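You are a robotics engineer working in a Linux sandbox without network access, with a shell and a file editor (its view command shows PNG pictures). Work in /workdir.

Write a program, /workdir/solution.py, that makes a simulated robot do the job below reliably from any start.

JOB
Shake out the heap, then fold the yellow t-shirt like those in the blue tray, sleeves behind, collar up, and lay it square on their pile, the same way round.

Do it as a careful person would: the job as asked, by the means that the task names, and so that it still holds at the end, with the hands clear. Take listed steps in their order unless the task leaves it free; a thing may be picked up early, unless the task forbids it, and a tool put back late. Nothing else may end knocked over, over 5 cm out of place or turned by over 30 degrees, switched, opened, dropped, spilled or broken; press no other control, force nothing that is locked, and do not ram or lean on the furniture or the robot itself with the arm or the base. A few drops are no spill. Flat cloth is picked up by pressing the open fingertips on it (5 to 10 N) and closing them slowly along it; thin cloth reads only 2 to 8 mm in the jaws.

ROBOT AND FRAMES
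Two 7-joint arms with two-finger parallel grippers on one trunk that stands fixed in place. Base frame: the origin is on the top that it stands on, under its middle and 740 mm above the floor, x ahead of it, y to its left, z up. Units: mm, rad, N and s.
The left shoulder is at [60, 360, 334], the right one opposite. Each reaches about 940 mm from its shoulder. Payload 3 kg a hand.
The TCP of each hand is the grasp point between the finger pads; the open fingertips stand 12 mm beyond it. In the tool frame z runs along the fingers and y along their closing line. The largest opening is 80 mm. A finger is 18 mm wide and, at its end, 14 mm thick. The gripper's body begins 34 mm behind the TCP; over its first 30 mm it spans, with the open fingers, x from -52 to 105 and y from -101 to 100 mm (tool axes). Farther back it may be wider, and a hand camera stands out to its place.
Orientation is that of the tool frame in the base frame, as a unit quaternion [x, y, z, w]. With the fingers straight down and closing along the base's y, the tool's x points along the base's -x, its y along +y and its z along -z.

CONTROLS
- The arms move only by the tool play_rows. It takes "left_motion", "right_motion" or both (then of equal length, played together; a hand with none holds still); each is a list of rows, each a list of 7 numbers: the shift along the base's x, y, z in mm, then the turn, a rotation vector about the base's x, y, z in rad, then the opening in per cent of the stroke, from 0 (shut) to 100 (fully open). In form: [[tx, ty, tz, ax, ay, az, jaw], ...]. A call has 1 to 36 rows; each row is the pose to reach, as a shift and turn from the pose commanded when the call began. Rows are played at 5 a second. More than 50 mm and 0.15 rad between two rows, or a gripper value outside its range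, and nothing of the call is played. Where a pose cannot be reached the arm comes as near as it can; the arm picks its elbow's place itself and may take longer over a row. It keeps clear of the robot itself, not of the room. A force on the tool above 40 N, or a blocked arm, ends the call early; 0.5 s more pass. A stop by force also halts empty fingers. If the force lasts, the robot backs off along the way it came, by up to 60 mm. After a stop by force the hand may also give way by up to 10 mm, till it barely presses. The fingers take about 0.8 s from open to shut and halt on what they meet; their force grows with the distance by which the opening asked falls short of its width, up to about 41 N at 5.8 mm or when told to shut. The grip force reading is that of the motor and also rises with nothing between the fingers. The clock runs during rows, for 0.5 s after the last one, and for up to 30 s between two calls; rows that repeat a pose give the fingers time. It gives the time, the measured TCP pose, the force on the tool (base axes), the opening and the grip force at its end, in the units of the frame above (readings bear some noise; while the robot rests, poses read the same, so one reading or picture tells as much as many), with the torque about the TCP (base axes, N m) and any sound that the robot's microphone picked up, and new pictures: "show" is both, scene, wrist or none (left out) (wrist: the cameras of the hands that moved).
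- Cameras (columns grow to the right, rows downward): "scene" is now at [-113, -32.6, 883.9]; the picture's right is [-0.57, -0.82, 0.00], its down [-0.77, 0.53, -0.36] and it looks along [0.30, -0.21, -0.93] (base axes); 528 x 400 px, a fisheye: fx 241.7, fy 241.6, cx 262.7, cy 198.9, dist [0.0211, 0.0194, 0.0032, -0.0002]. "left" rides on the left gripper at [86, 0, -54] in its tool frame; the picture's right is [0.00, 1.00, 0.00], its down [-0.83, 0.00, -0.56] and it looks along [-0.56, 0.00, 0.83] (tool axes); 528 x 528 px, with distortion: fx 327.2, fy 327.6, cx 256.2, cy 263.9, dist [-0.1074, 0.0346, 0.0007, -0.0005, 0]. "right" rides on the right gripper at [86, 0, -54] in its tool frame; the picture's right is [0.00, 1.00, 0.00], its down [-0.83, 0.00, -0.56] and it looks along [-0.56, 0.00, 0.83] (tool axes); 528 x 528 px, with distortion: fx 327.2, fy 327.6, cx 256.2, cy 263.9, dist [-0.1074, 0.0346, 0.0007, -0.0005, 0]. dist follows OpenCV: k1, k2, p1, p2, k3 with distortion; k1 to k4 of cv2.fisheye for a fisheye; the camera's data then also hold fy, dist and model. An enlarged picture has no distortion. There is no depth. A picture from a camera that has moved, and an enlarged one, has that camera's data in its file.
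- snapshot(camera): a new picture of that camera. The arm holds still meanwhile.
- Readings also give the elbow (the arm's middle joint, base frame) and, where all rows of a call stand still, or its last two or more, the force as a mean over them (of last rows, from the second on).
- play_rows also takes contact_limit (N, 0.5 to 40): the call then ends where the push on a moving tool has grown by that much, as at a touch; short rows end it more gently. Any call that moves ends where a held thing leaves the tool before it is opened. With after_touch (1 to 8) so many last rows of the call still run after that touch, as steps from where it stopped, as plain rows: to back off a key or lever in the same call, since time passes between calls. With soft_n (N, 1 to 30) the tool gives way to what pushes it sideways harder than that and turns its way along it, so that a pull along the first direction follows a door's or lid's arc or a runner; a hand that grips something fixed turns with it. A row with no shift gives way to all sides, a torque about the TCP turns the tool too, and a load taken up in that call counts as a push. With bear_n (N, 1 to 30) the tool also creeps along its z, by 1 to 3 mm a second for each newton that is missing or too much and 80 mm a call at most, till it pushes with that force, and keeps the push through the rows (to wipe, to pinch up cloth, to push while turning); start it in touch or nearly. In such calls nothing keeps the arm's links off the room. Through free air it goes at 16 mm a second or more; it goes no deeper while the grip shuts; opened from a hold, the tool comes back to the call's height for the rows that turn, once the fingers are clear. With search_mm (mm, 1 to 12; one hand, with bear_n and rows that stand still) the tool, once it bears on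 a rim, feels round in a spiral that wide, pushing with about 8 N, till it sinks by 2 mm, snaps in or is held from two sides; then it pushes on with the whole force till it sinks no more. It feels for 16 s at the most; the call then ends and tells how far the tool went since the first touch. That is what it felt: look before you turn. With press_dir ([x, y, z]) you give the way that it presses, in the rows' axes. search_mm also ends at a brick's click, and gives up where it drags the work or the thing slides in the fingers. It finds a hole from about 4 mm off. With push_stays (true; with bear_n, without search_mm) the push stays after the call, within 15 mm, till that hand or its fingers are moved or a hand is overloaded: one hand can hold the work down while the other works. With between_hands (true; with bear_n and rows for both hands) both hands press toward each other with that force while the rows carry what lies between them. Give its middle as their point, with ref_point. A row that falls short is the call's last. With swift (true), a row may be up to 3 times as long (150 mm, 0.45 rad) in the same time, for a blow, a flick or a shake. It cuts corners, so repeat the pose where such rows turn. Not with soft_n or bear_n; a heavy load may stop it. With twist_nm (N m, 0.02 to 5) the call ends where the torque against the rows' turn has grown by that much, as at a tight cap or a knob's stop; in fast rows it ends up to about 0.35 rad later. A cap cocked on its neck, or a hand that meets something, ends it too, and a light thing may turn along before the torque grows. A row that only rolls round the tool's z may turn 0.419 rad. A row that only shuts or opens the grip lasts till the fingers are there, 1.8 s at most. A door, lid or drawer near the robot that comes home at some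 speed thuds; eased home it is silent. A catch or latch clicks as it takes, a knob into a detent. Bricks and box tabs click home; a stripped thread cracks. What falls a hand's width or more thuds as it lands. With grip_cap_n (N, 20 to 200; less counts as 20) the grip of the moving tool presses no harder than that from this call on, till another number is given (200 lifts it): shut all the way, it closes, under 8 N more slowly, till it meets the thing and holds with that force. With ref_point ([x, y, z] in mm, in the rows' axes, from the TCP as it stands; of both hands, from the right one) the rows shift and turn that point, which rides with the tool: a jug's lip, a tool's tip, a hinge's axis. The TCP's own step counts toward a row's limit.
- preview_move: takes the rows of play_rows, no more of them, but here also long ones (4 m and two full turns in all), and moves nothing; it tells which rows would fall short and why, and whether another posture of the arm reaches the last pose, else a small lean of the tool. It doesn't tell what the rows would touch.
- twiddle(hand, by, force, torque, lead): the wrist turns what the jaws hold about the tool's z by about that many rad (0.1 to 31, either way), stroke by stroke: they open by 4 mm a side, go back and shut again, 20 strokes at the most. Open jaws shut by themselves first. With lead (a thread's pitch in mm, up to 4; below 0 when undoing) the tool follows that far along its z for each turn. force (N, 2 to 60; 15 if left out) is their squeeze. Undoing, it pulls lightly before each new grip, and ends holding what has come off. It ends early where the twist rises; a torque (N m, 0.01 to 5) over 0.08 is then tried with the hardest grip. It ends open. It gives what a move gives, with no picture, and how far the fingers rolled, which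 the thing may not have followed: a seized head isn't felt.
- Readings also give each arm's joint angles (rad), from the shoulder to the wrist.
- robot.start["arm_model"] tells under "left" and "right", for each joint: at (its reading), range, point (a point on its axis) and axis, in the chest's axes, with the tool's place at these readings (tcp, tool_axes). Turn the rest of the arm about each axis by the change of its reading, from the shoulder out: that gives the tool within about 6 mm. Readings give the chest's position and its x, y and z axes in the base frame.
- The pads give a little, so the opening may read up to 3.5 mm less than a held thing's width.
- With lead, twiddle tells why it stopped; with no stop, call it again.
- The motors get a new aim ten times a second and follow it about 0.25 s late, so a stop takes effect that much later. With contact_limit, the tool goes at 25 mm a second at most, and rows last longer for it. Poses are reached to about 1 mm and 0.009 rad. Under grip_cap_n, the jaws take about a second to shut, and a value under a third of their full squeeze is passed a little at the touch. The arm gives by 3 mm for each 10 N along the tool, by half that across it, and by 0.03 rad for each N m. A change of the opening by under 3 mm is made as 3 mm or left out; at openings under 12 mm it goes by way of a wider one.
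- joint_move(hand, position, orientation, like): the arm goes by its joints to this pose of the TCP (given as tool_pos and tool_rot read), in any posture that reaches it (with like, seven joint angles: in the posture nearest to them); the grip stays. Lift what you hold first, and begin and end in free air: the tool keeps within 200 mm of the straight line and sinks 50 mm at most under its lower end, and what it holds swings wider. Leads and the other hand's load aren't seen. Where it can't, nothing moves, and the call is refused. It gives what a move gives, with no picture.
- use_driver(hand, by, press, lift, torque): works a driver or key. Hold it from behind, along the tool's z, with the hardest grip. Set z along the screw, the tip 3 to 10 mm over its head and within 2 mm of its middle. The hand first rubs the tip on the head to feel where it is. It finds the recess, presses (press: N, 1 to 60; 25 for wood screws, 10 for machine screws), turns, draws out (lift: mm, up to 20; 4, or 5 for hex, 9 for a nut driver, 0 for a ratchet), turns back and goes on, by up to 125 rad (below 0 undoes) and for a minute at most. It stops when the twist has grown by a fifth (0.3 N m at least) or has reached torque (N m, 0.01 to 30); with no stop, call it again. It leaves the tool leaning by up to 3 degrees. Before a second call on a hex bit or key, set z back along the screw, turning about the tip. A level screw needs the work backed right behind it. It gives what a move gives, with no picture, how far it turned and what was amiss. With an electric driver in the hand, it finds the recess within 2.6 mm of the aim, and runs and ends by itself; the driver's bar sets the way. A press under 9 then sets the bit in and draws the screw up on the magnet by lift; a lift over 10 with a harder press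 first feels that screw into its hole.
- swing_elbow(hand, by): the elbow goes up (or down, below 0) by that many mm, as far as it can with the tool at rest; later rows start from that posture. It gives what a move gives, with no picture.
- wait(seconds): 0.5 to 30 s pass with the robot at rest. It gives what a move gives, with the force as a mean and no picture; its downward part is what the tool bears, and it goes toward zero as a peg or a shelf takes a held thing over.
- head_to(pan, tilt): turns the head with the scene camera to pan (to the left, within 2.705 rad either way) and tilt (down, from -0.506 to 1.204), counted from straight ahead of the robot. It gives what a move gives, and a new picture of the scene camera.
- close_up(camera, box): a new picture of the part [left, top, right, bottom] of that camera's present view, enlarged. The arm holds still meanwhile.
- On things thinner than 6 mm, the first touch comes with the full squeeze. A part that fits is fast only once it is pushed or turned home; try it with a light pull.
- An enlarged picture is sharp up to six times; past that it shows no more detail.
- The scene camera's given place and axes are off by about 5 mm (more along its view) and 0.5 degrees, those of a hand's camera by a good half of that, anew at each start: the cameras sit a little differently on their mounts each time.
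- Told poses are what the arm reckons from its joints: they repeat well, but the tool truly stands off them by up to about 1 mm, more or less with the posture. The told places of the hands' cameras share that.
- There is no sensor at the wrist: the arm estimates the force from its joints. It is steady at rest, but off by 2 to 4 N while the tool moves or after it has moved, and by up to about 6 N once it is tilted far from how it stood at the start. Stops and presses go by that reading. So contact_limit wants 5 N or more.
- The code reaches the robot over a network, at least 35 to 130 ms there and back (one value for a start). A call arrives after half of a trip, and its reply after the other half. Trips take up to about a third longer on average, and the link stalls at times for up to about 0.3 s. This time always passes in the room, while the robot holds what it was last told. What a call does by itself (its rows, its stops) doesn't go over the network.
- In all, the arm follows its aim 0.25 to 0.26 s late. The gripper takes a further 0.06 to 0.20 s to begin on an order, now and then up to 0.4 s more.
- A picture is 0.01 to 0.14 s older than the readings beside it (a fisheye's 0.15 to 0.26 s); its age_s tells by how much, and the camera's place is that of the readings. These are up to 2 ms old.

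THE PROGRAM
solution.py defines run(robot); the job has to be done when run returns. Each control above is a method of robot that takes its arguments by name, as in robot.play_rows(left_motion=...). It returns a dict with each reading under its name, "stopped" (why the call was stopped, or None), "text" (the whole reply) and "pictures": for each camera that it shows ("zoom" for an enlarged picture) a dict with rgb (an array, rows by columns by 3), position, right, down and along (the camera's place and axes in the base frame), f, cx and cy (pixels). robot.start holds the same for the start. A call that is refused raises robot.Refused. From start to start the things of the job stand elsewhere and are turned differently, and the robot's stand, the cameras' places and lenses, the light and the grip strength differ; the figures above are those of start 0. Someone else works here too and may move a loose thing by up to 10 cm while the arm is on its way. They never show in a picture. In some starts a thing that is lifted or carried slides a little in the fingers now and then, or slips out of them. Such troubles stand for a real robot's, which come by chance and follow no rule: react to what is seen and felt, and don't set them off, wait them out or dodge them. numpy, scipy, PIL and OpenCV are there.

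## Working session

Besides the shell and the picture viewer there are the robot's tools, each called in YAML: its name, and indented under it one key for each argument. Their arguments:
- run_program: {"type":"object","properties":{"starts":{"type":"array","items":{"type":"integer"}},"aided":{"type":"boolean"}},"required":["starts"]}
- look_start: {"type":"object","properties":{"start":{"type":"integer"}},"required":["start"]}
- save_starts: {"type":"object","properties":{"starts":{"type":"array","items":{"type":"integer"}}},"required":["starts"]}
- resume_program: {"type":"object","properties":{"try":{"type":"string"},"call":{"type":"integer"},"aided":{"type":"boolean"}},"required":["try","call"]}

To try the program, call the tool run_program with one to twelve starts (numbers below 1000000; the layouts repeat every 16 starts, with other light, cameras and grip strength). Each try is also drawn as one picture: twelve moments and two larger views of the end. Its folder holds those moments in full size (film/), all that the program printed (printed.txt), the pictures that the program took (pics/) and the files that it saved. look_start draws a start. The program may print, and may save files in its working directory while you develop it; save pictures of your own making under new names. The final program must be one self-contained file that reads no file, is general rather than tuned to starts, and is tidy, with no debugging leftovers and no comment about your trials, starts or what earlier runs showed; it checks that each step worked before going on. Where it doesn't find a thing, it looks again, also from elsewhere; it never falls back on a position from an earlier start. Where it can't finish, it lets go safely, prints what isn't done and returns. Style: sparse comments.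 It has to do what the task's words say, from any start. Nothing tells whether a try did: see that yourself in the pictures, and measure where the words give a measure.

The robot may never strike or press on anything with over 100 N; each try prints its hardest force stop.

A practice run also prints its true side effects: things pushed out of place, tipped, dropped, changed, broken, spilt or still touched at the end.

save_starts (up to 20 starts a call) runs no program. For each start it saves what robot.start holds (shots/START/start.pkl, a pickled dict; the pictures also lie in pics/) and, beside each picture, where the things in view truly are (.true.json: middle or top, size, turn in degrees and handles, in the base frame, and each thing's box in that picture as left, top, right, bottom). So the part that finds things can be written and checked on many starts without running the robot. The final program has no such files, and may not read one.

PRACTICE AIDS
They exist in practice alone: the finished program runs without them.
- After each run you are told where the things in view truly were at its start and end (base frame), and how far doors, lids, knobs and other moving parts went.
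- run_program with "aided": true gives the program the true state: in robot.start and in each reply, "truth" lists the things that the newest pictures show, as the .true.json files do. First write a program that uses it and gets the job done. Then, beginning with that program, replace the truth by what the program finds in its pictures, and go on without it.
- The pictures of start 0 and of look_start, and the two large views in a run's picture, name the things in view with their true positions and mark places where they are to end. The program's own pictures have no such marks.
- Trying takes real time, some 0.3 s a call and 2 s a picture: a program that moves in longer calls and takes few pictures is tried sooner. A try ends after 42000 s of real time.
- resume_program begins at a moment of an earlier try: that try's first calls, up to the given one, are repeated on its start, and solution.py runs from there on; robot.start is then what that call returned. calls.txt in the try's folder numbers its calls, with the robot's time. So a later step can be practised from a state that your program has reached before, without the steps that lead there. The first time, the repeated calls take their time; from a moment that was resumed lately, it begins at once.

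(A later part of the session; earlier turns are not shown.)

```bash
cd /workdir && sed -n 1,340p src/c_job.py
```

```text
HANG = {hand: np.array([555.0, 70 * SIDE[hand], 740.0]) for hand in HANDS}
HOLD = np.array([540.0, 0.0, 505.0])
OPEN_AREA = 100000.0
MOTIF_AT = -160.0
PARCEL_GRIP = 45.0
P = dict(taut=12, in_sleeve=8, in_hem=5, cin=20, kv=12)  #DEV


def choose_place(table, outline, held, pairs, ways):
    """Where and which way to lay the shirt down, as a frame headed the way that the hands drag it.

    Points are (towards the left hand, along the drag). The outline has to be on the free top; held
    lists places of the hands that lay it, pairs those of later grips, for which the hands may swap.
    """
    grids = np.meshgrid(np.arange(100.0, 720, 20), np.arange(-340.0, 341, 20), np.arange(-80.0, 81, 10), ways)
    x, y, angle, way = (g.ravel() for g in grids)
    origin, ahead = np.c_[x, y], direction(angle)
    leftward, forward = left_of(ahead), ahead * way[:, None]

    def world(point):
        return origin + point[0] * leftward + point[1] * forward

    cost = 0.003 * np.sum((world((0, -200)) - [420, 0])**2, 1) + 0.05 * angle**2
    for *point, weight in outline:
        cost += weight * np.maximum(25 - table.room(world(point)), 0)**2
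    for left, right in held:
        cost += pair_cost(world(left), world(right))
    keep = np.argsort(cost)[:3000]
    origin, leftward, forward, cost = origin[keep], leftward[keep], forward[keep], cost[keep]
    for steps in pairs:
        places = [(world(a), world(b)) for a, b in steps]
        cost += np.minimum(sum(pair_cost(a, b) for a, b in places), sum(pair_cost(b, a) for a, b in places))
        cost += sum(0.5 * np.maximum(115 - table.from_pile(p), 0)**2 for p in places[0])
    best = np.argmin(cost)
    note("place", origin[best], int(heading(forward[best])), "cost", int(cost[best]))  #DEV
    return Frame(origin[best], heading(forward[best])), leftward[best]


def share_out(*steps):
    """Which hand takes which of two points, given their places over a move."""
    straight = sum(pair_cost(a, b) for a, b in steps) <= sum(pair_cost(b, a) for a, b in steps)
    return dict(zip(HANDS, (0, 1) if straight else (1, 0)))


def crossing(rays):
    """The point nearest to several (start, direction) rays."""
    sums = [np.eye(3) - np.outer(along, along) for _, along in rays]
    return np.linalg.solve(sum(sums), sum(m @ start for m, (start, _) in zip(sums, rays)))


def ray_to(picture, point):
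    start = np.asarray(picture["position"], float)
    return start, unit(point - start)


class Job:
    def __init__(self, robot):
        self.arms = Arms(robot)
        self.scene = self.table = self.pile = self.pile_size = self.pile_hand = None
        self.pile_top = 36.0
        self.shirt_at = self.frame = None
        self.stage, self.lays, self.relays, self.misses = "loose", [], 0, 0

    # Looking

    def waiting(self, hand):
        return at((520, 400 * SIDE[hand], 380), (-30 * SIDE[hand], 0, 0))

    def look_down(self, centre, height, hands=HANDS, back=60.0):
        """A picture from a hand camera above a place, about that far nearer to the arm's foot."""
        choices = []
        for hand, facing, behind in product(hands, (1, -1), np.arange(-200.0, 360, 20)):
            yaw = azimuth(hand, centre) - 90 * (1 - facing) * SIDE[hand]
            turn = vec(yaw, min(22 - np.degrees(np.arctan2(behind, height)), 35), 0)
            place = vec(centre - behind * direction(yaw), height) - rotation(turn).apply([86, 0, -54])
            strain = wrist_strain(hand, place, -facing * turn[1]) + max(330 - radius(hand, place), 0) - 3 * facing
            strain += 0.1 * abs(facing * behind - back) + 0.02 * abs(radius(hand, centre) - 480)
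            choices.append((strain, hand, place, turn))
        _, hand, place, turn = min(choices, key=lambda c: c[0])
        self.arms.move({hand: [at(place, turn)], OTHER[hand]: [self.waiting(OTHER[hand])]})
        return self.arms.picture(hand)

    def overview(self, attempt=0):
        """A picture of the whole top; later attempts take it with the head and the arms elsewhere."""
        aside = (400, 400, 140)[attempt % 3]
        self.arms.move({h: [at((520, aside * SIDE[h], 380), (-30 * SIDE[h], 0, 0))] for h in HANDS})
        self.scene = self.arms.call("head_to", pan=(0.0, 0.6, -0.6, 0.3)[attempt % 4], tilt=0.95)["pictures"]["scene"]
        return self.scene

    def survey(self):
        for attempt in range(6):
            piles = find_piles(View.level(self.overview(attempt), (450, 0), (650, 1000), z=24, res=4))
            if piles and self.measure_pile(piles[0].centre):
                if attempt:
                    self.overview()
                self.table = Table(View.level(self.scene, (450, 0), (650, 950), z=0, res=4), self.pile)
                note("edges", [(int(heading(n)), int(o)) for n, o in self.table.edges]); keep("scene", self.scene)  #DEV
                self.shirt_at = self.spot_shirt(self.scene)
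                return
        raise Setback("the tray with the pile was not found")

    def see_pile(self, centre, back=0.0):
        """What lies in the tray, seen whole from about that place; None where it is not there."""
        for _ in range(3):
            picture = self.look_down(centre, 430, [self.pile_hand], back)
            piles = find_piles(View.level(picture, centre, (320, 320), self.pile_top - 10, 1.5))
            keep("pile", picture)  #DEV
            if not piles:
                return None
            shift, centre = np.linalg.norm(piles[0].centre - centre), piles[0].centre
            if piles[0].whole and piles[0].shows_motif and (back or shift < 45):
                return piles[0]
        return None

    def measure_pile(self, centre):
        """Place, size and height of the pile, the height from two views of its motif."""
        self.pile_hand = min(HANDS, key=lambda h: radius(h, centre))
        rays = []
        for back in (300 if radius(self.pile_hand, centre) > 540 else -200, 0):
            pile = self.see_pile(centre, back)
            if pile is None:
                return False
            centre = pile.centre
            rays.append(ray_to(pile.view.picture, vec(pile.porthole(), pile.view.origin[2])))
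        self.pile_top = float(np.clip(crossing(rays)[2], 15, 120))
        note("top", round(self.pile_top, 1), "rays", round(np.degrees(np.arccos(rays[0][1] @ rays[1][1]))))  #DEV
        self.note_pile(find_piles(View.level(pile.view.picture, centre, (320, 320), self.pile_top - 10, 1.5))[0])
        return True

    def note_pile(self, blob):
        """The pile's frame, centred across on the motif of its top shirt."""
        frame, self.pile_size = collar_frame(blob)
        aside = frame.local(blob.lifted(blob.porthole(), self.pile_top))[0]
        self.pile = Frame(frame.world(np.clip(0.7 * aside, -8, 8), 0), frame.angle)
        if self.table:
            self.table.tray = self.pile
        note("pile", self.pile.origin.round(), round(wrap(self.pile.angle)), self.pile_size.round(), round(aside), truth_pile(self.pile))  #DEV

    def follow_pile(self):
        blob = self.see_pile(self.pile.origin)
        if blob is None:
            self.survey()
        else:
            self.note_pile(blob)

    def loose_cloths(self, view):
        off_pile = self.table.from_pile(view.grid()) > 14
        return [b for b in view.cloths(6000, off_pile) if self.table.room(b.centre) > -130]

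    def spot_shirt(self, scene):
        cloths = self.loose_cloths(View.level(scene, (450, 0), (650, 950), z=30, res=4))
        return cloths[0].centre if cloths else None

    def see_shirt(self, height=620.0, z=3.0):
        """The whole shirt as a hand camera sees it from above."""
        followed = False
        for attempt in range(6):
            if self.shirt_at is None:
                self.shirt_at = self.spot_shirt(self.overview(attempt))
            if self.shirt_at is None:
                continue
            view = View.level(self.look_down(self.shirt_at, height), self.shirt_at, (400, 400), z)
            if not followed and np.sum(np.abs(self.table.from_pile(view.points(view.blue)) - 110) < 45) > 120:
                note("TRAY MOVED?")  #DEV
                self.follow_pile()
                followed = True
            cloths = self.loose_cloths(view)
            self.shirt_at = (cloths[0].outline.min(0) + cloths[0].outline.max(0)) / 2 if cloths else None
            if cloths and (cloths[0].whole or attempt > 1):
                keep("shirt", view.picture)  #DEV
                return cloths[0]
            height = max(height, 620.0)
        raise Setback("the shirt was not found")

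    def snagged(self, hand):
        """Whether the hand's camera shows cloth on its open fingers."""
        x, y, z = self.arms.turn(hand).as_matrix().T
        view = View(self.arms.call("snapshot", camera=hand)["pictures"][hand], self.arms.place(hand) + 9 * x, [y, z], (-70, -22), (70, 8), 1.0)
        across, along = np.moveaxis(view.grid(), -1, 0)
        finger = np.abs(np.abs(across) - self.arms.gap(hand) / 2 - 5 - 0.55 * np.maximum(-along, 0)) < 3
        note("snag", hand, round(view.yellow[finger].mean(), 2)); keep("snag", view.picture)  #DEV
        return view.yellow[finger].mean() > 0.12

    # Gripping

    def pinch(self, edges, outward, yaws, width=36, over=3, tilt=4, thickness=4):
        """Take the cloth at these edge points; a hand that comes up empty tries again farther in."""
        grips, empty = {}, dict(edges)
        for attempt in range(3):
            idle = {h: [self.waiting(h)] for h in HANDS if h not in edges}
            grips.update(self.press_and_shut(empty, outward, yaws, width + 6 * attempt, over - 7 * attempt,
                                             tilt / (1 + attempt), thickness, idle))
            empty = {h: e for h, e in edges.items() if not self.arms.holds(h)}
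            note("gaps", [self.arms.gap(h) for h in edges])  #DEV
            if not empty:
                return grips
            note("MISSED", list(empty))  #DEV
            self.arms.move({h: [at(self.arms.place(h) + 25 * UP)] for h in empty}, EASY)
        raise Setback("the cloth could not be pinched")

    def press_and_shut(self, edges, outward, yaws, width, over, tilt, thickness, idle):
        """The inner finger rests on the cloth while the outer one, tilted down to the table, sweeps the edge in."""
        arms = self.arms
        approach, sweep, grips = dict(idle), {}, {}
        apart = np.linalg.norm(edges["left"] - edges["right"]) if len(edges) == 2 else np.inf
        for hand, edge in edges.items():
            out = outward[hand]
            turn = tilted(leaning(hand, vec(edge, TIP), yaws[hand], True, apart), -out, tilt)
            tip = rotation(turn).apply([0, 0, TIP])[:2]
            across = out * np.cos(np.radians(tilt))
            grips[hand] = edge + min(over, self.table.room(edge) - FINGER) * out - width * across
            clear = max(thickness - (width + FINGER) * np.sin(np.radians(tilt)), 0) + 2
            start, end = (vec(grips[hand] + gap / 2 * across - tip, drop_to_tips(turn, gap) + clear) for gap in (width, 1.5 * thickness))
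            approach[hand] = [at(hover(hand, start, 110), turn, width), at(start + 25 * UP), at(start, rows=2)]
            sweep[hand] = [at(rows=3), at(end, jaw=1.5 * thickness, rows=5)]
        arms.move(approach)
        with suppress(ForceStop):
            arms.move(sweep, EASY, bear_n=6, press_dir=[0, 0, -1])
        for _ in range(3):
            with suppress(ForceStop):
                arms.move({h: [at(arms.place(h) + 2 * UP, jaw=0), at(arms.place(h) + 7 * UP, rows=2)] for h in edges}, EASY)
                break
        return grips

    def check_grip(self, *hands):
        for hand in hands:
            if not self.arms.holds(hand):
                raise Setback(f"the {hand} hand has no cloth")

    def release(self, hands, opening, sweep=(0.0, 0.0)):
        paths = {}
        for hand in hands:
            place = self.arms.aim[hand][:3] + vec(sweep, 0)
            paths[hand] = [at(jaw=opening), at(place, rows=3)][:1 + np.any(sweep)] + [at(place + 25 * UP), at(hover(hand, place, place[2] + 70))]
        self.arms.move(paths, EASY)

    def free_fingers(self):
        """Work off any cloth that stayed hooked on a finger."""
        arms = self.arms
        for attempt in range(4):
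            hooked = [h for h in HANDS if self.snagged(h)]
            if not hooked:
                return
            note("SNAGGED", hooked)  #DEV
            aside = 45 * direction(100.0 * attempt)
            arms.move({h: [at(vec(arms.place(h)[:2], 45), jaw=8), at(jaw=76, rows=3), at(vec(arms.place(h)[:2] + aside, 150), jaw=20),
                           at(vec(arms.place(h)[:2] - aside, 110)), at(vec(arms.place(h)[:2], 170), jaw=44), at()] for h in hooked}, BRISK)

    def free_yaws(self, hand, place, yaws):
        """Those yaws, each in its usable turn and the best first, that keep the hand off the robot's feet."""
        middle = easy_yaw(hand, place)
        yaws = middle + wrap(np.asarray(yaws, float) - middle)
        body = balls(np.array([vec(place, 0, yaw, 0, 0) for yaw in yaws]))[:, :5, :2]
        gaps = np.minimum(radius(hand, body) - 190, np.linalg.norm(body - POST, axis=-1) - 125).min(1)
        off = np.abs(yaws - middle)
        cost = 0.2 * off + 4 * np.maximum(off - 135, 0) + 2 * np.maximum(-gaps, 0)
        return yaws[np.argsort(cost)], np.sort(cost)

    # Shaking out

    def take_up(self, blob, attempt):
        """Take the heap by its top, or a flatter tangle by a corner, and hang it up."""
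        arms = self.arms
        if blob.area < 36000 and attempt == 0:
            hand = min(HANDS, key=lambda h: abs(radius(h, blob.centre) - 480))
            place = vec(blob.centre, 62)
            yaws, _ = self.free_yaws(hand, blob.centre, easy_yaw(hand, place) + np.arange(0, 360, 30))
            paths = [[at(place + 90 * UP, leaning(hand, place, yaw), 48), at(place)] for yaw in yaws[:4]]
            path = next((p for p in paths if arms.can_reach({hand: p})), paths[0])
            arms.move({hand: [path[0], at()], OTHER[hand]: [self.waiting(OTHER[hand])]})
            arms.move({hand: [path[1], at(jaw=0)]}, EASY)
            self.check_grip(hand)
        else:
            costs = np.array([reach_cost(h, blob.outline) for h in HANDS])
            far = np.linalg.norm(blob.outline - blob.centre, axis=1) - np.sqrt(costs.min(0))
            far -= 3 * np.maximum(30 - self.table.room(blob.outline), 0) + np.maximum(115 - self.table.from_pile(blob.outline), 0)
            corner = blob.outline[np.argmax(far)]
            hand = min(HANDS, key=lambda h: abs(radius(h, corner) - 480))
            outward = unit(corner - blob.centre)
            yaw = self.free_yaws(hand, corner, heading(outward) + np.array([90, -90]))[0][0]
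            self.pinch({hand: corner}, {hand: outward}, {hand: yaw}, 40, 0, 4, 9)
        above = vec(arms.place(hand)[:2], 480)
        self.hang_up(hand, [at(above, leaning(hand, above, arms.aim[hand][3]))])
        return hand

    def hang_up(self, holder, first=()):
        catcher = OTHER[holder]
        side = SIDE[catcher]
        ready = at(HANG[holder] + [115, 245 * side, -400], (-115 * side, -80, 0), 80)
        self.arms.move({holder: [*first, at(HANG[holder], (45 * side, -40, 0)), at()],
                        catcher: [*[self.waiting(catcher) for _ in first], ready]}, 90.0)
        self.check_grip(holder)

    def sight_tip(self, catcher, near):
        """A ray to the cloth just above the lowest tip of the hanging shirt."""
        picture = self.arms.picture(catcher)
        sideways = left_of(unit(near[:2] - np.asarray(picture["position"])[:2]))
        view = View.upright(picture, near, sideways, 200, 120, 620)
        cloths = [b for b in view.cloths(1500) if abs(b.centre[0]) < 130]
        if not cloths:
            raise Setback("the hanging shirt was not seen")
        points = cloths[0].points
        tip = points[np.argmin(points[:, 1])]
        band = points[(np.abs(points[:, 1] - tip[1] - 24) < 5) & (np.abs(points[:, 0] - tip[0]) < 45)]
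        spot = view.origin + vec(band[:, 0].mean(), tip[1] + 24) @ view.axes
        return ray_to(picture, spot), spot

    def catch_tip(self, holder):
        """The free hand takes the lowest tip of the hanging shirt; gives the distance between the grips."""
        arms, catcher = self.arms, OTHER[holder]
        side, hang = SIDE[catcher], HANG[holder]
        for attempt in range(3):
            if attempt:
                arms.move({catcher: [at(arms.place(catcher) + [0, 150 * side, 0], jaw=80)]})
                self.hang_up(holder)
            first, spot = self.sight_tip(catcher, hang)
            arms.move({catcher: [at((spot[0], hang[1] + 165 * side, spot[2] + 15), (-90 * side, -90, 0))]})
            second, spot = self.sight_tip(catcher, vec(spot[0], hang[1]))
            tip = crossing([first, second])
            tip[:2] = hang[:2] + np.clip(tip[:2] - hang[:2], -90, 90)
            note("tip", tip.round()); peek(self, "hang")  #DEV
            turn = (-90 * side, -102, 0)
            arms.move({catcher: [at(tip + [0, 80 * side, 0], turn), at(tip - [0, 4 * side, 0], rows=3), at(jaw=0)]}, EASY)
            self.check_grip(holder)
            if arms.holds(catcher):
                return np.linalg.norm(arms.place(holder) - arms.place(catcher))
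        raise Setback("the lowest tip was not caught")

    def hand_over(self, holder, length):
        catcher = OTHER[holder]
        self.arms.move({catcher: [at((575, 0.4 * length * SIDE[catcher], 520), (-70 * SIDE[catcher], -55, 0))],
                        holder: [at((575, 0.4 * length * SIDE[holder], 470), (-70 * SIDE[holder], -40, 0))]}, 90.0)
        self.check_grip(catcher)
        self.arms.move({holder: [at(jaw=80)]})
        self.hang_up(catcher)
        return catcher

    def shake_out(self, blob):
```

```bash
cd /workdir && sed -n 341,660p src/c_job.py
```

```text
        """From corner to corner the shirt hangs open; laid down so, it shows a side or its hem."""
        self.shirt_at = None
        holder = self.take_up(blob, self.misses + len(self.lays))
        self.lays = []
        length = self.catch_tip(holder)
        for _ in range(3):
            holder = self.hand_over(holder, length)
            length = self.catch_tip(holder)
            note("length", round(length))  #DEV
            if length > 400:
                break
        half = (length + P["taut"]) / 2
        self.hold_out(half, [])
        s = SIDE[OTHER[holder]]
        outline = [(half, 0, 1), (-half, 0, 1), (0, -285, 2), (-138 * s, -305, 1), (205 * s, -126, 2), (-70 * s, -340, 0.3)]
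        held = [((half, v), (-half, v)) for v in (0, -340)]
        pairs = [[((-half * s, -10), (-110 * s, -280))]]
        frame, leftward = choose_place(self.table, outline, held, pairs, (1, -1))
        self.lay(frame, leftward, half, 300)
        self.shirt_at = frame.world(0, -150)

    def hold_out(self, half, first):
        """Hold the shirt stretched between the hands."""
        self.arms.move({h: [*[w[h] for w in first], at(HOLD + [0, half * SIDE[h], 0], (-90 * SIDE[h], -10, 0)), at()]
                        for h in HANDS}, BRISK)
        self.check_grip(*HANDS)

    def shake(self, along):
        places = {h: self.arms.aim[h][:3] for h in HANDS}
        strokes = ((45, 45), (-40, -15), (45, 45), (-40, -15), (0, 0), (0, 0))
        self.arms.move({h: [at(places[h] + vec(ahead * along, up)) for ahead, up in strokes] for h in HANDS}, 140.0)
        self.check_grip(*HANDS)
        peek(self, "held")  #DEV

    def lay(self, frame, leftward, half, depth):
        """Shake the hanging shirt and draw it onto the table so that it trails flat behind the hands."""
        ends = {h: frame.origin + half * SIDE[h] * leftward for h in HANDS}
        yaws = back_to_back(ends)

        def waypoint(hand, behind, z):
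            place = vec(ends[hand] - behind * frame.along, z)
            return at(place, leaning(hand, place, yaws[hand], level=z < 100))

        self.arms.move({h: [waypoint(h, depth + 20, depth + 90)] for h in HANDS}, BRISK)
        self.shake(frame.along)
        self.arms.move({h: [waypoint(h, depth + 40, depth + 35), waypoint(h, depth - 40, depth - 35), waypoint(h, 0, 24)]
                        for h in HANDS}, EASY)
        self.check_grip(*HANDS)
        self.release(HANDS, 44)
        self.free_fingers()

    def lift_edge(self, blob, points, outward):
        """Pinch two points of one edge and hold the shirt out by them; gives half their distance."""
        self.shirt_at = None
        edges = {h: points[k] for h, k in share_out(points).items()}
        yaws = back_to_back(edges)
        outward = direction(yaws["left"] + 90) * np.sign(direction(yaws["left"] + 90) @ outward)
        draw("edge", blob, None, points)  #DEV
        grips = self.pinch(edges, dict.fromkeys(HANDS, outward), yaws, thickness=4 if blob.area > OPEN_AREA else 8)
        half = np.linalg.norm(grips["left"] - grips["right"]) / 2 + 3
        above = {h: vec(g - 60 * outward, 230) for h, g in grips.items()}
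        self.hold_out(half, [{h: at(p, leaning(h, p, yaws[h])) for h, p in above.items()}])
        return half

    def spread(self, half, held_at):
        """Lay the shirt face down where it can be folded; held_at is the place of the grips along the shirt."""
        by_hem = held_at < -SHIRT_LENGTH / 2
        depth = -held_at if by_hem else SHIRT_LENGTH + held_at
        chest = HOLD[2] - TIP - abs(MOTIF_AT - held_at)
        picture = self.arms.enlarged(self.scene, vec(HOLD[:2], chest), 200)
        view = View.upright(picture, HOLD, (0, 1), 80, chest - 80, chest + 80)
        facing = np.sum(view.red | view.navy) * view.res**2 > 300
        note("face", int(np.sum(view.red | view.navy) * 4)); _save("face", picture["rgb"][:, :, ::-1])  #DEV

        def spot(u, v):
            return u, held_at - v if by_hem else v - held_at

        outline = [(*spot(s * u, v), weight) for s in (1, -1) for u, v, weight in
                   ((60, 10, 4), (130, -40, 1), (250, -105, 2), (205, -188, 1), (170, -426, 4), (160, -300, 1), (0, -426, 1))]
        outline += [(s * 100, -depth - 35, 0.2) for s in (1, -1)]
        held = [((half, v), (-half, v)) for v in (0, -depth - 37)]
        sides = [[(spot(s * 215, -120), spot(s * 135, -400)), (spot(-s * 25, -120), spot(s * 55, -400))] for s in (1, -1)]
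        ends = [[(spot(75, v), spot(-75, v)) for v in (-35, -340)]]
        frame, leftward = choose_place(self.table, outline, held, sides + ends, (-1 if facing else 1,))
        self.lay(frame, leftward, half, depth)
        self.shirt_at = frame.world(*spot(0, -SHIRT_LENGTH / 2))

    def lay_by_shoulders(self, fit):
        """Held by its shoulders, the shirt trails its hem flat."""
        half = self.lift_edge(fit.blob, [fit.edge_near(s * 145, -45) for s in (-1, 1)], fit.frame.along)
        self.spread(half, -70)

    def lay_by_corners(self, blob, corners, is_hem):
        """Held by its hem, the shirt trails collar and sleeves flat; held by a side, it comes to show its hem."""
        outward = -left_of(unit(corners[1] - corners[0]))
        half = self.lift_edge(blob, [blob.edge_from(blob.spot_near(c, 16), outward) for c in corners], outward)
        if is_hem:
            return self.spread(half, 28 - SHIRT_LENGTH)
        outline = [(s * (half + u), v, weight) for s in (1, -1) for u, v, weight in ((20, 20, 2), (60, -150, 1), (30, -310, 2), (0, -420, 0.3))]
        held = [((half, v), (-half, v)) for v in (0, -440)]
        pairs = [[((s * half, -10), (s * half, -290))] for s in (1, -1)]
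        frame, leftward = choose_place(self.table, outline, held, pairs, (1, -1))
        self.lay(frame, leftward, half, 410)
        self.shirt_at = frame.world(0, -200)

    def open_up(self, blob):
        """Take the step that brings a loose shirt nearer to lying flat; once it does, begin to fold it."""
        edges = straight_edges(blob) if blob.area > 42000 else []
        fit = None
        if blob.area > OPEN_AREA:
            box, _ = blob.box()
            guesses = [Frame(box.origin, box.angle + turn) for turn in range(0, 360, 90)]
            guesses = [Frame(g.world(0, SHIRT_LENGTH / 2), g.angle) for g in guesses]
            hems = [Frame((a + b) / 2, heading(b - a) + 90) for _, a, b in edges[:3]]
            fit = ShirtFit(blob, guesses + [Frame(h.world(0, SHIRT_LENGTH), h.angle) for h in hems])
        note("shirt area", int(blob.area), blob.shows_motif, fit and "match %.2f short %.0f sleeves %.0f" % (fit.match, fit.shortfalls.max(), fit.sleeves), ["%.1f/%d" % (c, np.linalg.norm(a - b)) for c, a, b in edges[:2]]); draw("state", blob, fit)  #DEV
        last = self.lays[-1] if self.lays else None
        if fit and last in ("hem", "shoulders") and not blob.shows_motif and self.misses < 2:
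            ease = min(self.relays, 4)
            if fit.shortfalls.max() < 13 + 2 * ease and fit.sleeves > 190 - 10 * ease:
                return self.fold_side(fit, 1)
            self.relays += 1
        ranked = sorted(((cost + self.awkwardness(a, b), cost, a, b) for cost, a, b in edges), key=lambda e: e[0])
        ranked = [edge[1:] for edge in ranked if edge[0] < 16][max(self.misses - 1, 0):]
        if not ranked or len(self.lays) >= 7:
            return self.shake_out(blob)
        cost, *corners = ranked[0]
        is_hem = cost < (4.5 if fit else 2.0)
        crisp = is_hem and np.linalg.norm(corners[0] - corners[1]) > 285
        if fit and fit.match > 0.45 and last == "hem" and (not crisp or self.lays[-2:] == ["hem"] * 2) and not self.misses:
            self.lay_by_shoulders(fit)
            self.lays.append("shoulders")
        else:
            self.lay_by_corners(blob, corners, is_hem)
            self.lays.append("hem" if is_hem else "side")
        note("laid", self.lays[-1])  #DEV

    def awkwardness(self, a, b):
        points = np.array([a, b])
        crowding = np.maximum(90 - self.table.from_pile(points), 0) / 20 + np.maximum(-self.table.room(points), 0) / 10
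        return min(pair_cost(a, b), pair_cost(b, a)) / 2500 + crowding.sum()

    # Folding

    def turn_over(self, points, outward, creases, heights, sweep, slides=(0,), **grip):
        """Fold two edge points over creases that lie that far along outward, and let go at those heights.

        Where the hands would end too near the robot, the cloth is first drawn outward by one of the slides.
        """
        points = np.array(points)
        mirrored = points - 2 * (points @ outward - creases)[:, None] * outward
        slide = min(slides, key=lambda d: 3 * d + min(sum(pair_cost(*(p + d * outward)[::k]) for p in (points, mirrored)) for k in (1, -1)))
        share = share_out(points, mirrored + slide * outward)
        edges = {h: points[k] for h, k in share.items()}
        apart = left_of(outward) @ (edges["left"] - edges["right"])
        yaws = back_to_back({"left": apart * left_of(outward), "right": np.zeros(2)})
        grips = self.pinch(edges, dict.fromkeys(HANDS, outward), yaws, **grip)
        paths = {}
        for hand, grip in grips.items():
            crease, height = creases[share[hand]], heights[share[hand]]
            arm = max(grip @ outward - crease, 15)
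            hinge = grip - (grip @ outward - crease - slide) * outward
            top = max(0.65 * arm, 26) + TIP + 4
            arc = [(0.75 * arm, 0.7 * top + 5), (0, top), (-0.75 * arm, max(0.7 * top + 5, height + 3)), (-arm, height)]
            paths[hand] = []
            for along, z in [(arm - 3, 45)] * (slide > 0) + arc:
                place = vec(hinge + along * outward, z)
                paths[hand].append(at(place, leaning(hand, place, yaws[hand], along > 0, abs(apart)), rows=2))
        self.arms.move(paths, EASY)
        note("slide", slide)  #DEV
        self.check_grip(*HANDS)
        self.release(HANDS, 40, -sweep * outward)
        return slide

    def fold_side(self, fit, side):
        """Fold one side with its sleeve over the back."""
        frame, blob = fit.frame, fit.blob
        self.frame, self.shirt_at = frame, frame.world(0, -SHIRT_LENGTH / 2)
        outward = side * frame.across
        points = [blob.edge_from(blob.spot_near(frame.world(side * u, v), 17), outward) for u, v in ((420, -85), (260, -520))]
        draw("side", blob, fit, points)  #DEV
        crease = frame.origin @ outward + self.pile_size[0] / 2
        self.turn_over(points, outward, [crease - P["in_sleeve"], crease - P["in_hem"]], [23 if side > 0 else 28, 22], 25)
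        self.stage = "half" if side > 0 else "strip"

    def fold_second_side(self, blob):
        fit = ShirtFit(blob, [self.frame])
        u, v = fit.outline.T
        folded = u[(blob.normals @ fit.frame.across > 0.7) & (u > 0)] - self.pile_size[0] / 2
        intact = fit.shortfalls[SHIRT[:, 0] < 60].max()
        note("half", folded.min().round(), np.median(folded).round(), folded.max().round(), "intact", intact.round(), "v", v.min().round(), v.max().round(), fit.frame.origin.round() - self.frame.origin.round(), round(wrap(fit.frame.angle - self.frame.angle)))  #DEV
        if not len(folded) or np.median(folded) < -24 or folded.max() > 22 or intact > 28:
            draw("badhalf", blob, fit)  #DEV
            return False
        self.fold_side(fit, -1)
        return True

    def fold_across(self, strip):
        """Fold the collar end over onto the hem end."""
        width, length = self.pile_size
        frame, size = strip.box(self.frame.angle)
        points = [strip.edge_from(frame.world(s * (width / 2 - 24), 0), frame.along) for s in (-1, 1)]
        note("strip", size.round(), round(strip.area / size.prod(), 2)); profile(strip, self.frame); draw("strip", strip, marks=points)  #DEV
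        if abs(size[0] - width) > 24 or abs(size[1] - SHIRT_LENGTH) > 36 or strip.area < 0.82 * size.prod():
            return False
        crease = frame.world(0, size[1] / 2 - length - P["cin"]) @ frame.along
        slide = self.turn_over(points, frame.along, [crease] * 2, [32] * 2, 25, range(0, 141, 20), over=8, tilt=8, thickness=7)
        self.frame = Frame(frame.world(0, slide - 110), frame.angle + 180)
        self.shirt_at, self.stage = self.frame.origin, "parcel"
        return True

    # Stacking

    def stack(self, parcel):
        """Take the folded shirt by the middle of its fold and draw it onto the pile from the collar end."""
        hand, pile = self.pile_hand, self.pile
        if not parcel.shows_motif:
            return False
        frame, size = parcel.box(heading(parcel.porthole() - parcel.motif.mean(0)))
        note("parcel", size.round(), round(parcel.area / size.prod(), 2), frame.local(parcel.porthole()).round(), round(wrap(frame.angle - self.frame.angle))); draw("parcel", parcel)  #DEV
        if np.any(np.abs(size - self.pile_size + [0, 8]) > [24, 32]) or parcel.area < 0.8 * size.prod() or abs(frame.local(parcel.porthole())[0]) > 20:
            return False
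        edge = parcel.edge_from(frame.origin, -frame.along)
        target = pile.world(0, PARCEL_GRIP - self.pile_size[1] / 2 - P["kv"])
        choices = []
        for yaw in frame.angle + np.array([90, -90]):
            (pick,), (cost,) = self.free_yaws(hand, edge, [yaw])
            (put,), (more,) = self.free_yaws(hand, target, [yaw + pile.angle - frame.angle])
            choices.append((cost + more + 0.1 * abs(put - pick), pick, put))
        _, pick, put = min(choices)
        note("carry", int(_), edge.round(), target.round(), int(pick), int(put))  #DEV
        grip = self.pinch({hand: edge}, {hand: -frame.along}, {hand: pick}, PARCEL_GRIP + 3, 3, 18, 12)[hand]
        self.shirt_at, self.stage = None, "stacked"
        self.carry(Frame(grip, frame.angle), pick, Frame(target, pile.angle), put)
        return True

    def carry(self, source, pick, target, put):
        """Trailing over the top ahead of the tray opens the pleat that hanging from one hand makes."""
        arms, hand, top = self.arms, self.pile_hand, self.pile_top
        depth = self.pile_size[1] - PARCEL_GRIP - 10

        def waypoint(frame, behind, z):
            place = vec(frame.world(0, behind), z)
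            return at(place, leaning(hand, place, pick if frame is source else put, level=z < top + 70))

        high = top + depth + 60
        start = depth + max(range(80, 141, 10), key=lambda d: d + 2 * min(radius(hand, target.world(0, depth + d)), 305))
        arms.move({hand: [waypoint(source, 0.1 * depth, 0.4 * depth + TIP)]}, 30.0)
        arms.move({hand: [waypoint(source, 0.55 * depth, depth + TIP), waypoint(source, 0.7 * depth, high + 20),
                          waypoint(target, start, high)]}, EASY)
        self.check_grip(hand)
        arms.move({hand: [waypoint(target, start, depth + 35), waypoint(target, start - 45, depth - 10),
                          waypoint(target, depth + 10, top + 84), waypoint(target, 100, top + 84),
                          waypoint(target, 18, top + 65), waypoint(target, 0, top + 35)]}, 30.0)
        self.check_grip(hand)
        opened = vec(target.world(0, -PARCEL_GRIP / 2), top + 35)
        arms.move({hand: [at(opened, jaw=PARCEL_GRIP + 13, rows=5), at(), at(hover(hand, opened, top + 120))]}, EASY)

    def check_stack(self):
        blob = self.see_pile(self.pile.origin)
        if blob is not None:  #DEV
            q = self.pile.local(blob.lifted(blob.outline, self.pile_top + 10))  #DEV
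            note("FINAL port", self.pile.local(blob.lifted(blob.porthole(), self.pile_top + 30)).round(), "box", q.min(0).round(), q.max(0).round(), truth_final())  #DEV
            draw("final", blob, marks=[self.pile.world(u * 94, v * 114) for u in (1, -1) for v in (1, -1)])  #DEV
        self.arms.move({h: [self.waiting(h)] for h in HANDS})
        peek(self, "final", point=vec(self.pile.origin, 40), half=170)  #DEV
        self.stage = "done"

    # The whole job

    def let_go(self):
        """Put down whatever is held, on the free top, and lift the hands clear."""
        arms = self.arms
        holding = [h for h in HANDS if arms.holds(h) and arms.place(h)[2] > 150]
        try:
            if holding:
                holder, other = holding[0], OTHER[holding[0]]
                arms.move({other: [at(jaw=80)]})
                arms.move({other: [self.waiting(other)]})
                spot = self.table.roomiest(holder)
                arms.move({holder: [at(vec(spot, 560), (-60 * SIDE[holder], -20, 0)), at(vec(spot, 110), (-60 * SIDE[holder], 0, 0))]}, BRISK)
        except Setback as why:
            print("Could not put the shirt down:", why)
        for step in (lambda h: at(arms.place(h) + 4 * UP, jaw=50), lambda h: at(hover(h, arms.place(h), max(arms.place(h)[2], 200)))):
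            for hand in HANDS:
                with suppress(Setback):
                    arms.move({hand: [step(hand)]})
        self.shirt_at = None

    def advance(self):
        """Look at the shirt and take the next step; one that is not as the last step should have left it is opened up again."""
        if self.table is None:
            self.survey()
        if self.stage == "stacked":
            return self.check_stack()
        if self.stage == "parcel":
            self.follow_pile()
        blob = self.see_shirt(*{"parcel": (450, 12), "strip": (620, 6)}.get(self.stage, ()))
        step = {"half": self.fold_second_side, "strip": self.fold_across, "parcel": self.stack}.get(self.stage)
        if not (step and self.misses < 3 and step(blob)):
            if step:
                note("REJECTED", self.stage); rejected_hook(self)  #DEV
                self.stage, self.lays = "loose", ["fold"]
            self.open_up(blob)


def run(robot):
    job = Job(robot)
    for _ in range(40):
        try:
            job.advance()
            job.misses = 0
        except Setback as why:
            print("Trying again:", why)
            note("SETBACK", why); setback_hook(job)  #DEV
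            job.misses += 1
            job.let_go()
        if job.stage == "done":
            return
    print("Not done: the shirt is not folded on the pile.")
```

```bash
cd /workdir && cat dev/yoke.py && cat dev/mock.py && cat dev/ld.py && cat dev/s.sh
```

```text
from ld import *
from scipy.spatial import cKDTree
D=pickle.load(open('/workdir/dev/set.pkl','rb'))
T,N=S.resample(np.vstack([S.HALF_SHIRT,S.HALF_SHIRT[-2:0:-1]*[-1,1]]),9.0)
up=T[:,1]>-230; T,N=T[up],N[up]; top=(np.abs(T[:,0])<165)&(T[:,1]>-80); W=np.where(top,1.0,0.3)
def fit(b):
    o=b.outline; tree=cKDTree(o); n=len(o); k=np.arange(0,n,5)
    origin=o[k].copy(); angle=S.heading(o[(k+35)%n]-o[k-35])-90; origin=origin+6*S.direction(angle)
    for sigma in (16,12,10,8,7,6,5,5):
        F=S.Frame(origin[:,None],angle[:,None]); P=F.world(T[:,:1],T[:,1:]); fa=F.world(N[:,:1],N[:,1:])-F.origin
        d,ne=tree.query(P); no=b.normals[ne]; cl=np.exp(-.5*(d/sigma)**2)*(np.sum(fa*no,-1)>.6); w=cl*W
        lever=np.sum(S.left_of(P-F.origin)*no,-1)/200; rows=np.concatenate([no,lever[...,None]],-1); miss=np.sum((o[ne]-P)*no,-1)
        st=np.linalg.solve(np.einsum('sp,spi,spj->sij',w,rows,rows)+.3*np.eye(3),np.einsum('sp,spi->si',w*miss,rows)[...,None])[...,0]
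        origin,angle=origin+st[:,:2],angle+np.degrees(st[:,2]/200)
    i=np.argmax(w.sum(1)); return S.Frame(origin[i],angle[i]),w[i].sum()/W.sum(),cl[i][top].mean(),d[i][top].max()
R=[]
for e in D:
    b=blob_of(e); F,sc,tp,mx=fit(b); err=F.local(e['neck'][:2])-[0,-7]; R.append((sc,tp,mx,err,e,b,F))
R.sort(key=lambda r:-r[0])
print(' '.join('%s %.2f/%.2f/%d(%d)|'%(r[4]['name'][3:-2],r[0],r[1],r[2],np.linalg.norm(r[3])) for r in R))
sheet([tile(r[5],r[4],[(q,(255,0,0)) for q in r[6].world(T[::2,:1],T[::2,1:])],'%.2f %.2f %d e%d'%(r[0],r[1],r[2],np.linalg.norm(r[3])),196) for r in R[24:72]],8)
import sys,os,pickle,json,glob,numpy as np,cv2,importlib.util,time
sys.path.insert(0,'/workdir/dev')
from kin import Arm
from scipy.spatial.transform import Rotation as Rot
st=int(sys.argv[1]); L=st%16; face=int(sys.argv[2]) if len(sys.argv)>2 else 1
d=f'/tmp/mock/m_start{st}'; os.system(f'rm -rf {d}'); os.makedirs(d); os.chdir(d)
sp=importlib.util.spec_from_file_location('S','/workdir/solution.py'); S=importlib.util.module_from_spec(sp); sp.loader.exec_module(S)
LAY={0:(550,160,47,271,30,500),1:(479,-511,-43,397,-196,550),2:(747,453,47,454,375,480),3:(410,-444,-44,345,-93,534),4:(406,-439,-46,334,-119,542),5:(815,385,47,490,325,490),6:(820,360,47,515,283,490),7:(489,753,91,322,470,710),8:(420,-425,-41,330,-91,534),9:(815,415,47,519,374,490),10:(509,543,93,364,270,710),11:(392,-452,-44,345,-105,534),12:(354,-483,-43,362,-110,534),13:(525,535,89,348,249,726),14:(421,648,93,377,376,720),15:(531,117,42,189,78,475)}[L]
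F=S.Frame(LAY[:2],LAY[2]+90)
def rect(F,w,l,z): return np.array([S.vec(F.world(u*w/2,v*l/2),z) for u,v in((1,1),(1,-1),(-1,-1),(-1,1))])
TPL=np.vstack([S.HALF_SHIRT,S.HALF_SHIRT[-2:0:-1]*[-1,1]]); ROC=np.array([(0,-102),(15,-130),(30,-202),(-30,-202),(-15,-130)],float)
Y,N=(200,160,50),(60,65,100)
def lift(P,z=3): return np.c_[P,np.full(len(P),z)]
def fold(polys,p,n):
    out=[]
    for P in polys:
        Q=S.resample(P,4)[0]; s=(Q-p)@n
        if (s<0).sum()>2: out.append(Q-np.maximum(s,0)[:,None]*n*1.0 if 0 else Q[s<=0])
        if (s>0).sum()>2: out.append((Q-2*s[:,None]*n)[s>0])
    return out
class R:
    class Refused(Exception): pass
    def __init__(s):
        s.s0=pickle.load(open(f'/workdir/shots/{L}/start.pkl','rb')); s.arm={h:Arm(h) for h in S.HANDS}
        s.p={h:np.array(s.s0[h+'_tool_pos']) for h in S.HANDS}; s.R={h:Rot.from_quat(s.s0[h+'_tool_rot']) for h in S.HANDS}; s.j=dict(left=100,right=100)
        for h in S.HANDS: s.arm[h].q=np.array(s.s0[h+'_joint angles'])
        s.t=0; s.pan=0; s.state='heap'; s.polys=[]; s.motif=None; s.held={}; s.L=385; s.start=s.read(); s.worst={}
    def read(s,**k):
        r=dict(stopped=None,text='',clock=s.t,pictures={},**k)
        for h in S.HANDS: r.update({h+'_elbow':s.arm[h].fk(s.arm[h].q)[2][3].tolist(),h+'_tool_pos':s.p[h].tolist(),h+'_tool_rot':s.R[h].as_quat().tolist(),h+'_finger_gap':max(s.j[h]*.8,3.),h+'_ft_force':[0,0,0],h+'_joint angles':s.arm[h].q.tolist()})
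        return r
    def preview_move(s,**k): r=s.read(); r['text']='every row is in reach'; return r
    def play_rows(s,swift=False,bear_n=0,press_dir=0,**k):
        M={h:np.array(k[h+'_motion']) for h in S.HANDS if h+'_motion' in k}; n=len(next(iter(M.values()))); assert 1<=n<=36
        p0,R0=dict(s.p),dict(s.R); lim=3 if swift else 1; prev=dict(s.p)
        for i in range(n):
            for h,m in M.items():
                assert len(m)==n
                p=p0[h]+m[i,:3]; Rr=Rot.from_rotvec(m[i,3:6])*R0[h]
                assert np.linalg.norm(p-s.p[h])<=50*lim and (Rr*s.R[h].inv()).magnitude()<=.15*lim,(h,i,p-s.p[h],(Rr*s.R[h].inv()).magnitude())
                e,mg=s.arm[h].move(p,Rr.as_matrix(),False)
                if e>3 or mg<0.05: s.worst[(S._S['calls']+1,h)]=(p.round().tolist(),round(e),round(mg,2),s.arm[h].q.round(1).tolist())
                s.p[h],s.R[h]=p,Rr; el=(s.arm[h].fk(s.arm[h].q)[2][3][:2]-S.SHOULDER[h])*[1,S.SIDE[h]]; w=(el[1]-el[0])/2**.5
                if w>85: s.worst[(S._S['calls']+1,h,'elbow')]=(p.round().tolist(),round(w))
            closed=[h for h,m in M.items() if m[i,6]==0 and s.j[h]>0]; opened=[h for h,m in M.items() if m[i,6]>0 and s.j[h]==0]
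            for h,m in M.items(): s.j[h]=m[i,6]
            if closed: s.close(closed)
            if opened: s.open(opened)
            elif len(s.held)==2 and s.p['left'][2]>150: s.high=(s.p['left']+s.p['right'])[:2]/2
        s.t+=0.6+0.22*n; return s.read()
    def close(s,hs):
        for h in hs: s.held[h]=s.p[h].copy()
        if s.state=='heap': s.state='hang'
        elif s.state=='hang': s.state='diag'; s.last=hs[0]
        elif s.state=='laid': s.state='side'
        elif s.state=='sidelaid': s.state='shoulders'
    def open(s,hs):
        l,r=s.p['left'][:2],s.p['right'][:2]; mid=(l+r)/2
        if s.state=='diag' and len(hs)==1: s.state='hang'; s.L=475
        elif s.state in('diag','shoulders','side'):
            c=S.left_of(S.unit(l-r)); c=c*np.sign(c@(mid-s.high))
            if s.state=='diag':
                A,B=np.array([-150,-405.]),np.array([235,-115.]); e=S.unit(B-A); nrm=-S.left_of(e); w=S.unit(s.p[s.last][:2]-mid)
                T=lambda P:mid+((P-(A+B)/2)@e)[:,None]*w+((P-(A+B)/2)@nrm)[:,None]*c
                s.polys=[T(P) for P in fold([TPL],A+10*nrm,nrm)]; s.motif=T(ROC); s.state='laid'
            elif s.state=='side':
                w=S.unit(l-r)*face; f=S.Frame(mid-150*c+255*w,S.heading(w)); s.polys=[f.world(np.clip(TPL[:,:1],-190,190),np.minimum(TPL[:,1:],-60))]; s.motif=None; s.state='sidelaid'
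            else:
                f=S.Frame(mid-398*c,S.heading(-c)); s.folds=0; s.polys=[f.world(TPL[:,:1],TPL[:,1:])]; s.motif=None; s.state='flat'; s.f=f
        elif s.state=='flat' and len(hs)==2:
            a,b=s.held['left'][:2],l; s.folds+=1; n=S.unit(a-b)
            if s.folds<3: n=s.f.across*np.sign(s.f.across@n); s.polys=fold(s.polys,s.f.origin+90*n,n)
            else: g=S.Frame((l+r)/2+70*s.f.along,s.f.angle+180); s.polys=[rect(g,184,215,0)[:,:2]]; s.motif=g.world(ROC[:,:1],ROC[:,1:]+110)
        elif s.state=='flat': s.polys=[]
        for h in hs: s.held.pop(h,None)
    def render(s,c,shape):
        im=np.full((*shape,3),(120,110,110),np.uint8); far=S.direction(LAY[2]+90) if LAY[2]<0 else -S.direction(LAY[2]+90)
        T=S.Frame(far*(LAY[5]-400),S.heading(far)); Pf=lambda P:F.world(P[:,:1],P[:,1:]+114)
        items=[(rect(T,2000,800,0),(200,160,120)),(rect(F,230,290,8),(90,165,195)),(rect(F,189,229,10),Y),(rect(F,189,229,46),Y),(lift(Pf(ROC),46),N),(lift(Pf([0,-145]+8*S.direction(np.arange(0,360,40.))),46),(230,230,220))]
        if s.state=='heap': items.append((lift(np.array(LAY[3:5])+100*S.direction(np.arange(0,360,20.)),40),Y))
        elif s.state=='hang':
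            p=s.p[next(iter(s.held))]; a=S.vec(S.left_of(S.unit(p[:2]-c['position'][:2])),0); items.append((np.array([p,p+50*a-(s.L-80)*S.UP,p-s.L*S.UP+[15,-12,0],p-50*a-(s.L-80)*S.UP]),Y))
        elif s.state in('shoulders','diag','side'):
            l,r=s.p['left'],s.p['right']; items.append((np.array([l,r,r-360*S.UP,l-360*S.UP]),Y))
            if face<0: items.append(((l+r)/2+np.c_[ROC[:,0]*0,ROC[:,0],-410-ROC[:,1]],N))
        else:
            items+=[(lift(P),Y) for P in s.polys]
            if s.motif is not None: items+=[(lift(s.motif),N),(lift(0.3*s.motif[0]+0.35*(s.motif[1]+s.motif[4])*1.0+0.35*(s.motif[1]+s.motif[4]-2*s.motif[0])+6*S.direction(np.arange(0,360,40.))),(230,230,220))]
        for P,col in items:
            Q=np.vstack([np.linspace(a,b,max(2,int(np.linalg.norm(a-b)/30))) for a,b in zip(P,np.roll(P,-1,0))]); U=S.project(c,Q); U=U[U[:,0]>-9e3]
            if len(U)>2: cv2.fillPoly(im,[np.round(U*8).astype(np.int32)],col,cv2.LINE_AA,3)
        return dict(c,rgb=im)
    def scene(s):
        al=np.r_[S.direction(np.degrees(s.pan))*np.cos(.95),-np.sin(.95)]; r=np.r_[-S.left_of(S.direction(np.degrees(s.pan))),0]
        return dict(s.s0['pictures']['scene'],position=np.array([-100,0,890.]),along=al,right=r,down=np.cross(al,r))
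    def head_to(s,pan,tilt): s.pan=pan; s.t+=1.4; r=s.read(); r['pictures']['scene']=s.render(s.scene(),(400,528)); return r
    def snapshot(s,camera):
        r=s.read(); s.t+=.1
        if camera=='scene': r['pictures']['scene']=s.render(s.scene(),(400,528)); return r
        Q=s.R[camera]; c=dict(s.s0['pictures'][camera],position=s.p[camera]+Q.apply([86,0,-54]),right=Q.apply([0,1,0]),down=Q.apply([-.829,0,-.559]),along=Q.apply([-.559,0,.829]))
        r['pictures'][camera]=s.render(c,(528,528)); return r
    def close_up(s,camera,box):
        c=s.scene(); m=np.array([box[0]+box[2],box[1]+box[3]])/2-[c['cx'],c['cy']]; t=np.linalg.norm(m)/c['f']; m=S.unit(m)
        al=np.cos(t)*c['along']+np.sin(t)*(m[0]*c['right']+m[1]*c['down']); rt=S.unit(np.cross(c['down'],al))
        z=dict(position=c['position'],along=al,right=rt,down=np.cross(al,rt),f=264/np.tan((box[2]-box[0])/2/c['f']),cx=264,cy=264)
        r=s.read(); r['pictures']['zoom']=s.render(z,(528,528)); return r
S.Job.snagged=lambda s,h:False
r=R(); S.LIMITS['real']=1e9; S.run(r)
log=open('log.txt').read()
print('==',st,face,'t=%.0f'%r.t,[l.split('] ',1)[-1] for l in log.split('\n') if any(k in l for k in(' place ','SETBACK','carry','END','QUIT','REJ','laid','top '))])
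if 'Traceback' in log: print(log[log.index('Traceback'):][-900:])
for k,v in list(r.worst.items())[:4]: print('   IK',k,str(v).replace('np.float64',''))
import sys,os,glob,pickle,re,cv2,numpy as np
os.chdir('/tmp'); sys.path.insert(0,'/workdir'); import solution as S
def load(f):
    p=pickle.load(open(f,'rb')); p['rgb']=cv2.imdecode(p['rgb'],1); return p
def sheet(ims,cols,out='/workdir/view/m.png'):
    H=max(i.shape[0] for i in ims); W=max(i.shape[1] for i in ims); rows=(len(ims)+cols-1)//cols; M=np.zeros((rows*H,cols*W,3),np.uint8)
    for k,i in enumerate(ims): M[k//cols*H:k//cols*H+i.shape[0],k%cols*W:k%cols*W+i.shape[1]]=i
    cv2.imwrite(out,M)
def bgr(v): return np.clip(v.rgb,0,255).astype(np.uint8)[:,:,::-1].copy()
def dot(im,v,q,col=(255,0,255),r=2): cv2.circle(im,tuple(((q-v.low)/v.res).astype(int).tolist()),r,col,-1)
TRAY={0:(550,160,47),1:(479,-511,-43),2:(747,453,47),3:(410,-444,-44),4:(406,-439,-46),5:(803,395,46),6:(820,360,47),7:(489,753,91),8:(420,-425,-41),9:(835,428,43),10:(509,543,93),11:(392,-452,-44),12:(354,-483,-43),13:(525,535,89),14:(421,648,93),15:(531,117,42)}
def blob_of(e):
    v=S.View.level(load(e['f']),e['c'],(400,400)); F=S.Frame(e['tray'][:2],e['tray'][2]+90)
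    off=np.linalg.norm(np.maximum(np.abs(F.local(v.grid()))-[100,120],0),axis=-1)>14
    return v.cloths(6000,off)[0]
def tile(b,e,pts=(),text='',H=224):
    c=(b.outline.min(0)+b.outline.max(0))/2; h=max(np.ptp(b.outline,axis=0).max()/2+25,170); v=S.View.level(b.view.picture,c,(h,h),3,2*h/H); im=bgr(v)[:H,:H].copy()
    for q,col in pts: dot(im,v,q,col,1)
    im=np.ascontiguousarray(np.rot90(im)[:,::-1]); cv2.putText(im,e['name'],(3,12),0,.42,(0,255,0),1); cv2.putText(im,text,(3,H-5),0,.45,(255,255,255),1); return im
#!/bin/sh
for d in "$@"; do echo "== $d"; grep -v ' mv \| draw \| peek \| tip \| start \|snag [lr][a-z]* 0.0\| gaps \| place \| TEXT play_rows stopped\|TEXT play_rows None [lr][a-z]* hand: *$' /workdir/runs/$d/log.txt | sed 's/shirt area/A/; s/SETBACK/SB/; s/the force on the tool passed.*/FORCE/; s/TEXT play_rows None \([lr]\)[a-z]* hand out of reach, approached as far as the arm can: row [0-9]* /\1 /; s/ match / m/; s/ short / sh/; s/ sleeves / sl/; s/^\[\([0-9]*\) [0-9]*s\]/\1:/; s/ True / T /; s/ False / F /' | tr -d "'" | cut -c1-${W:-130} | tr '\n' ' '; echo; done
```

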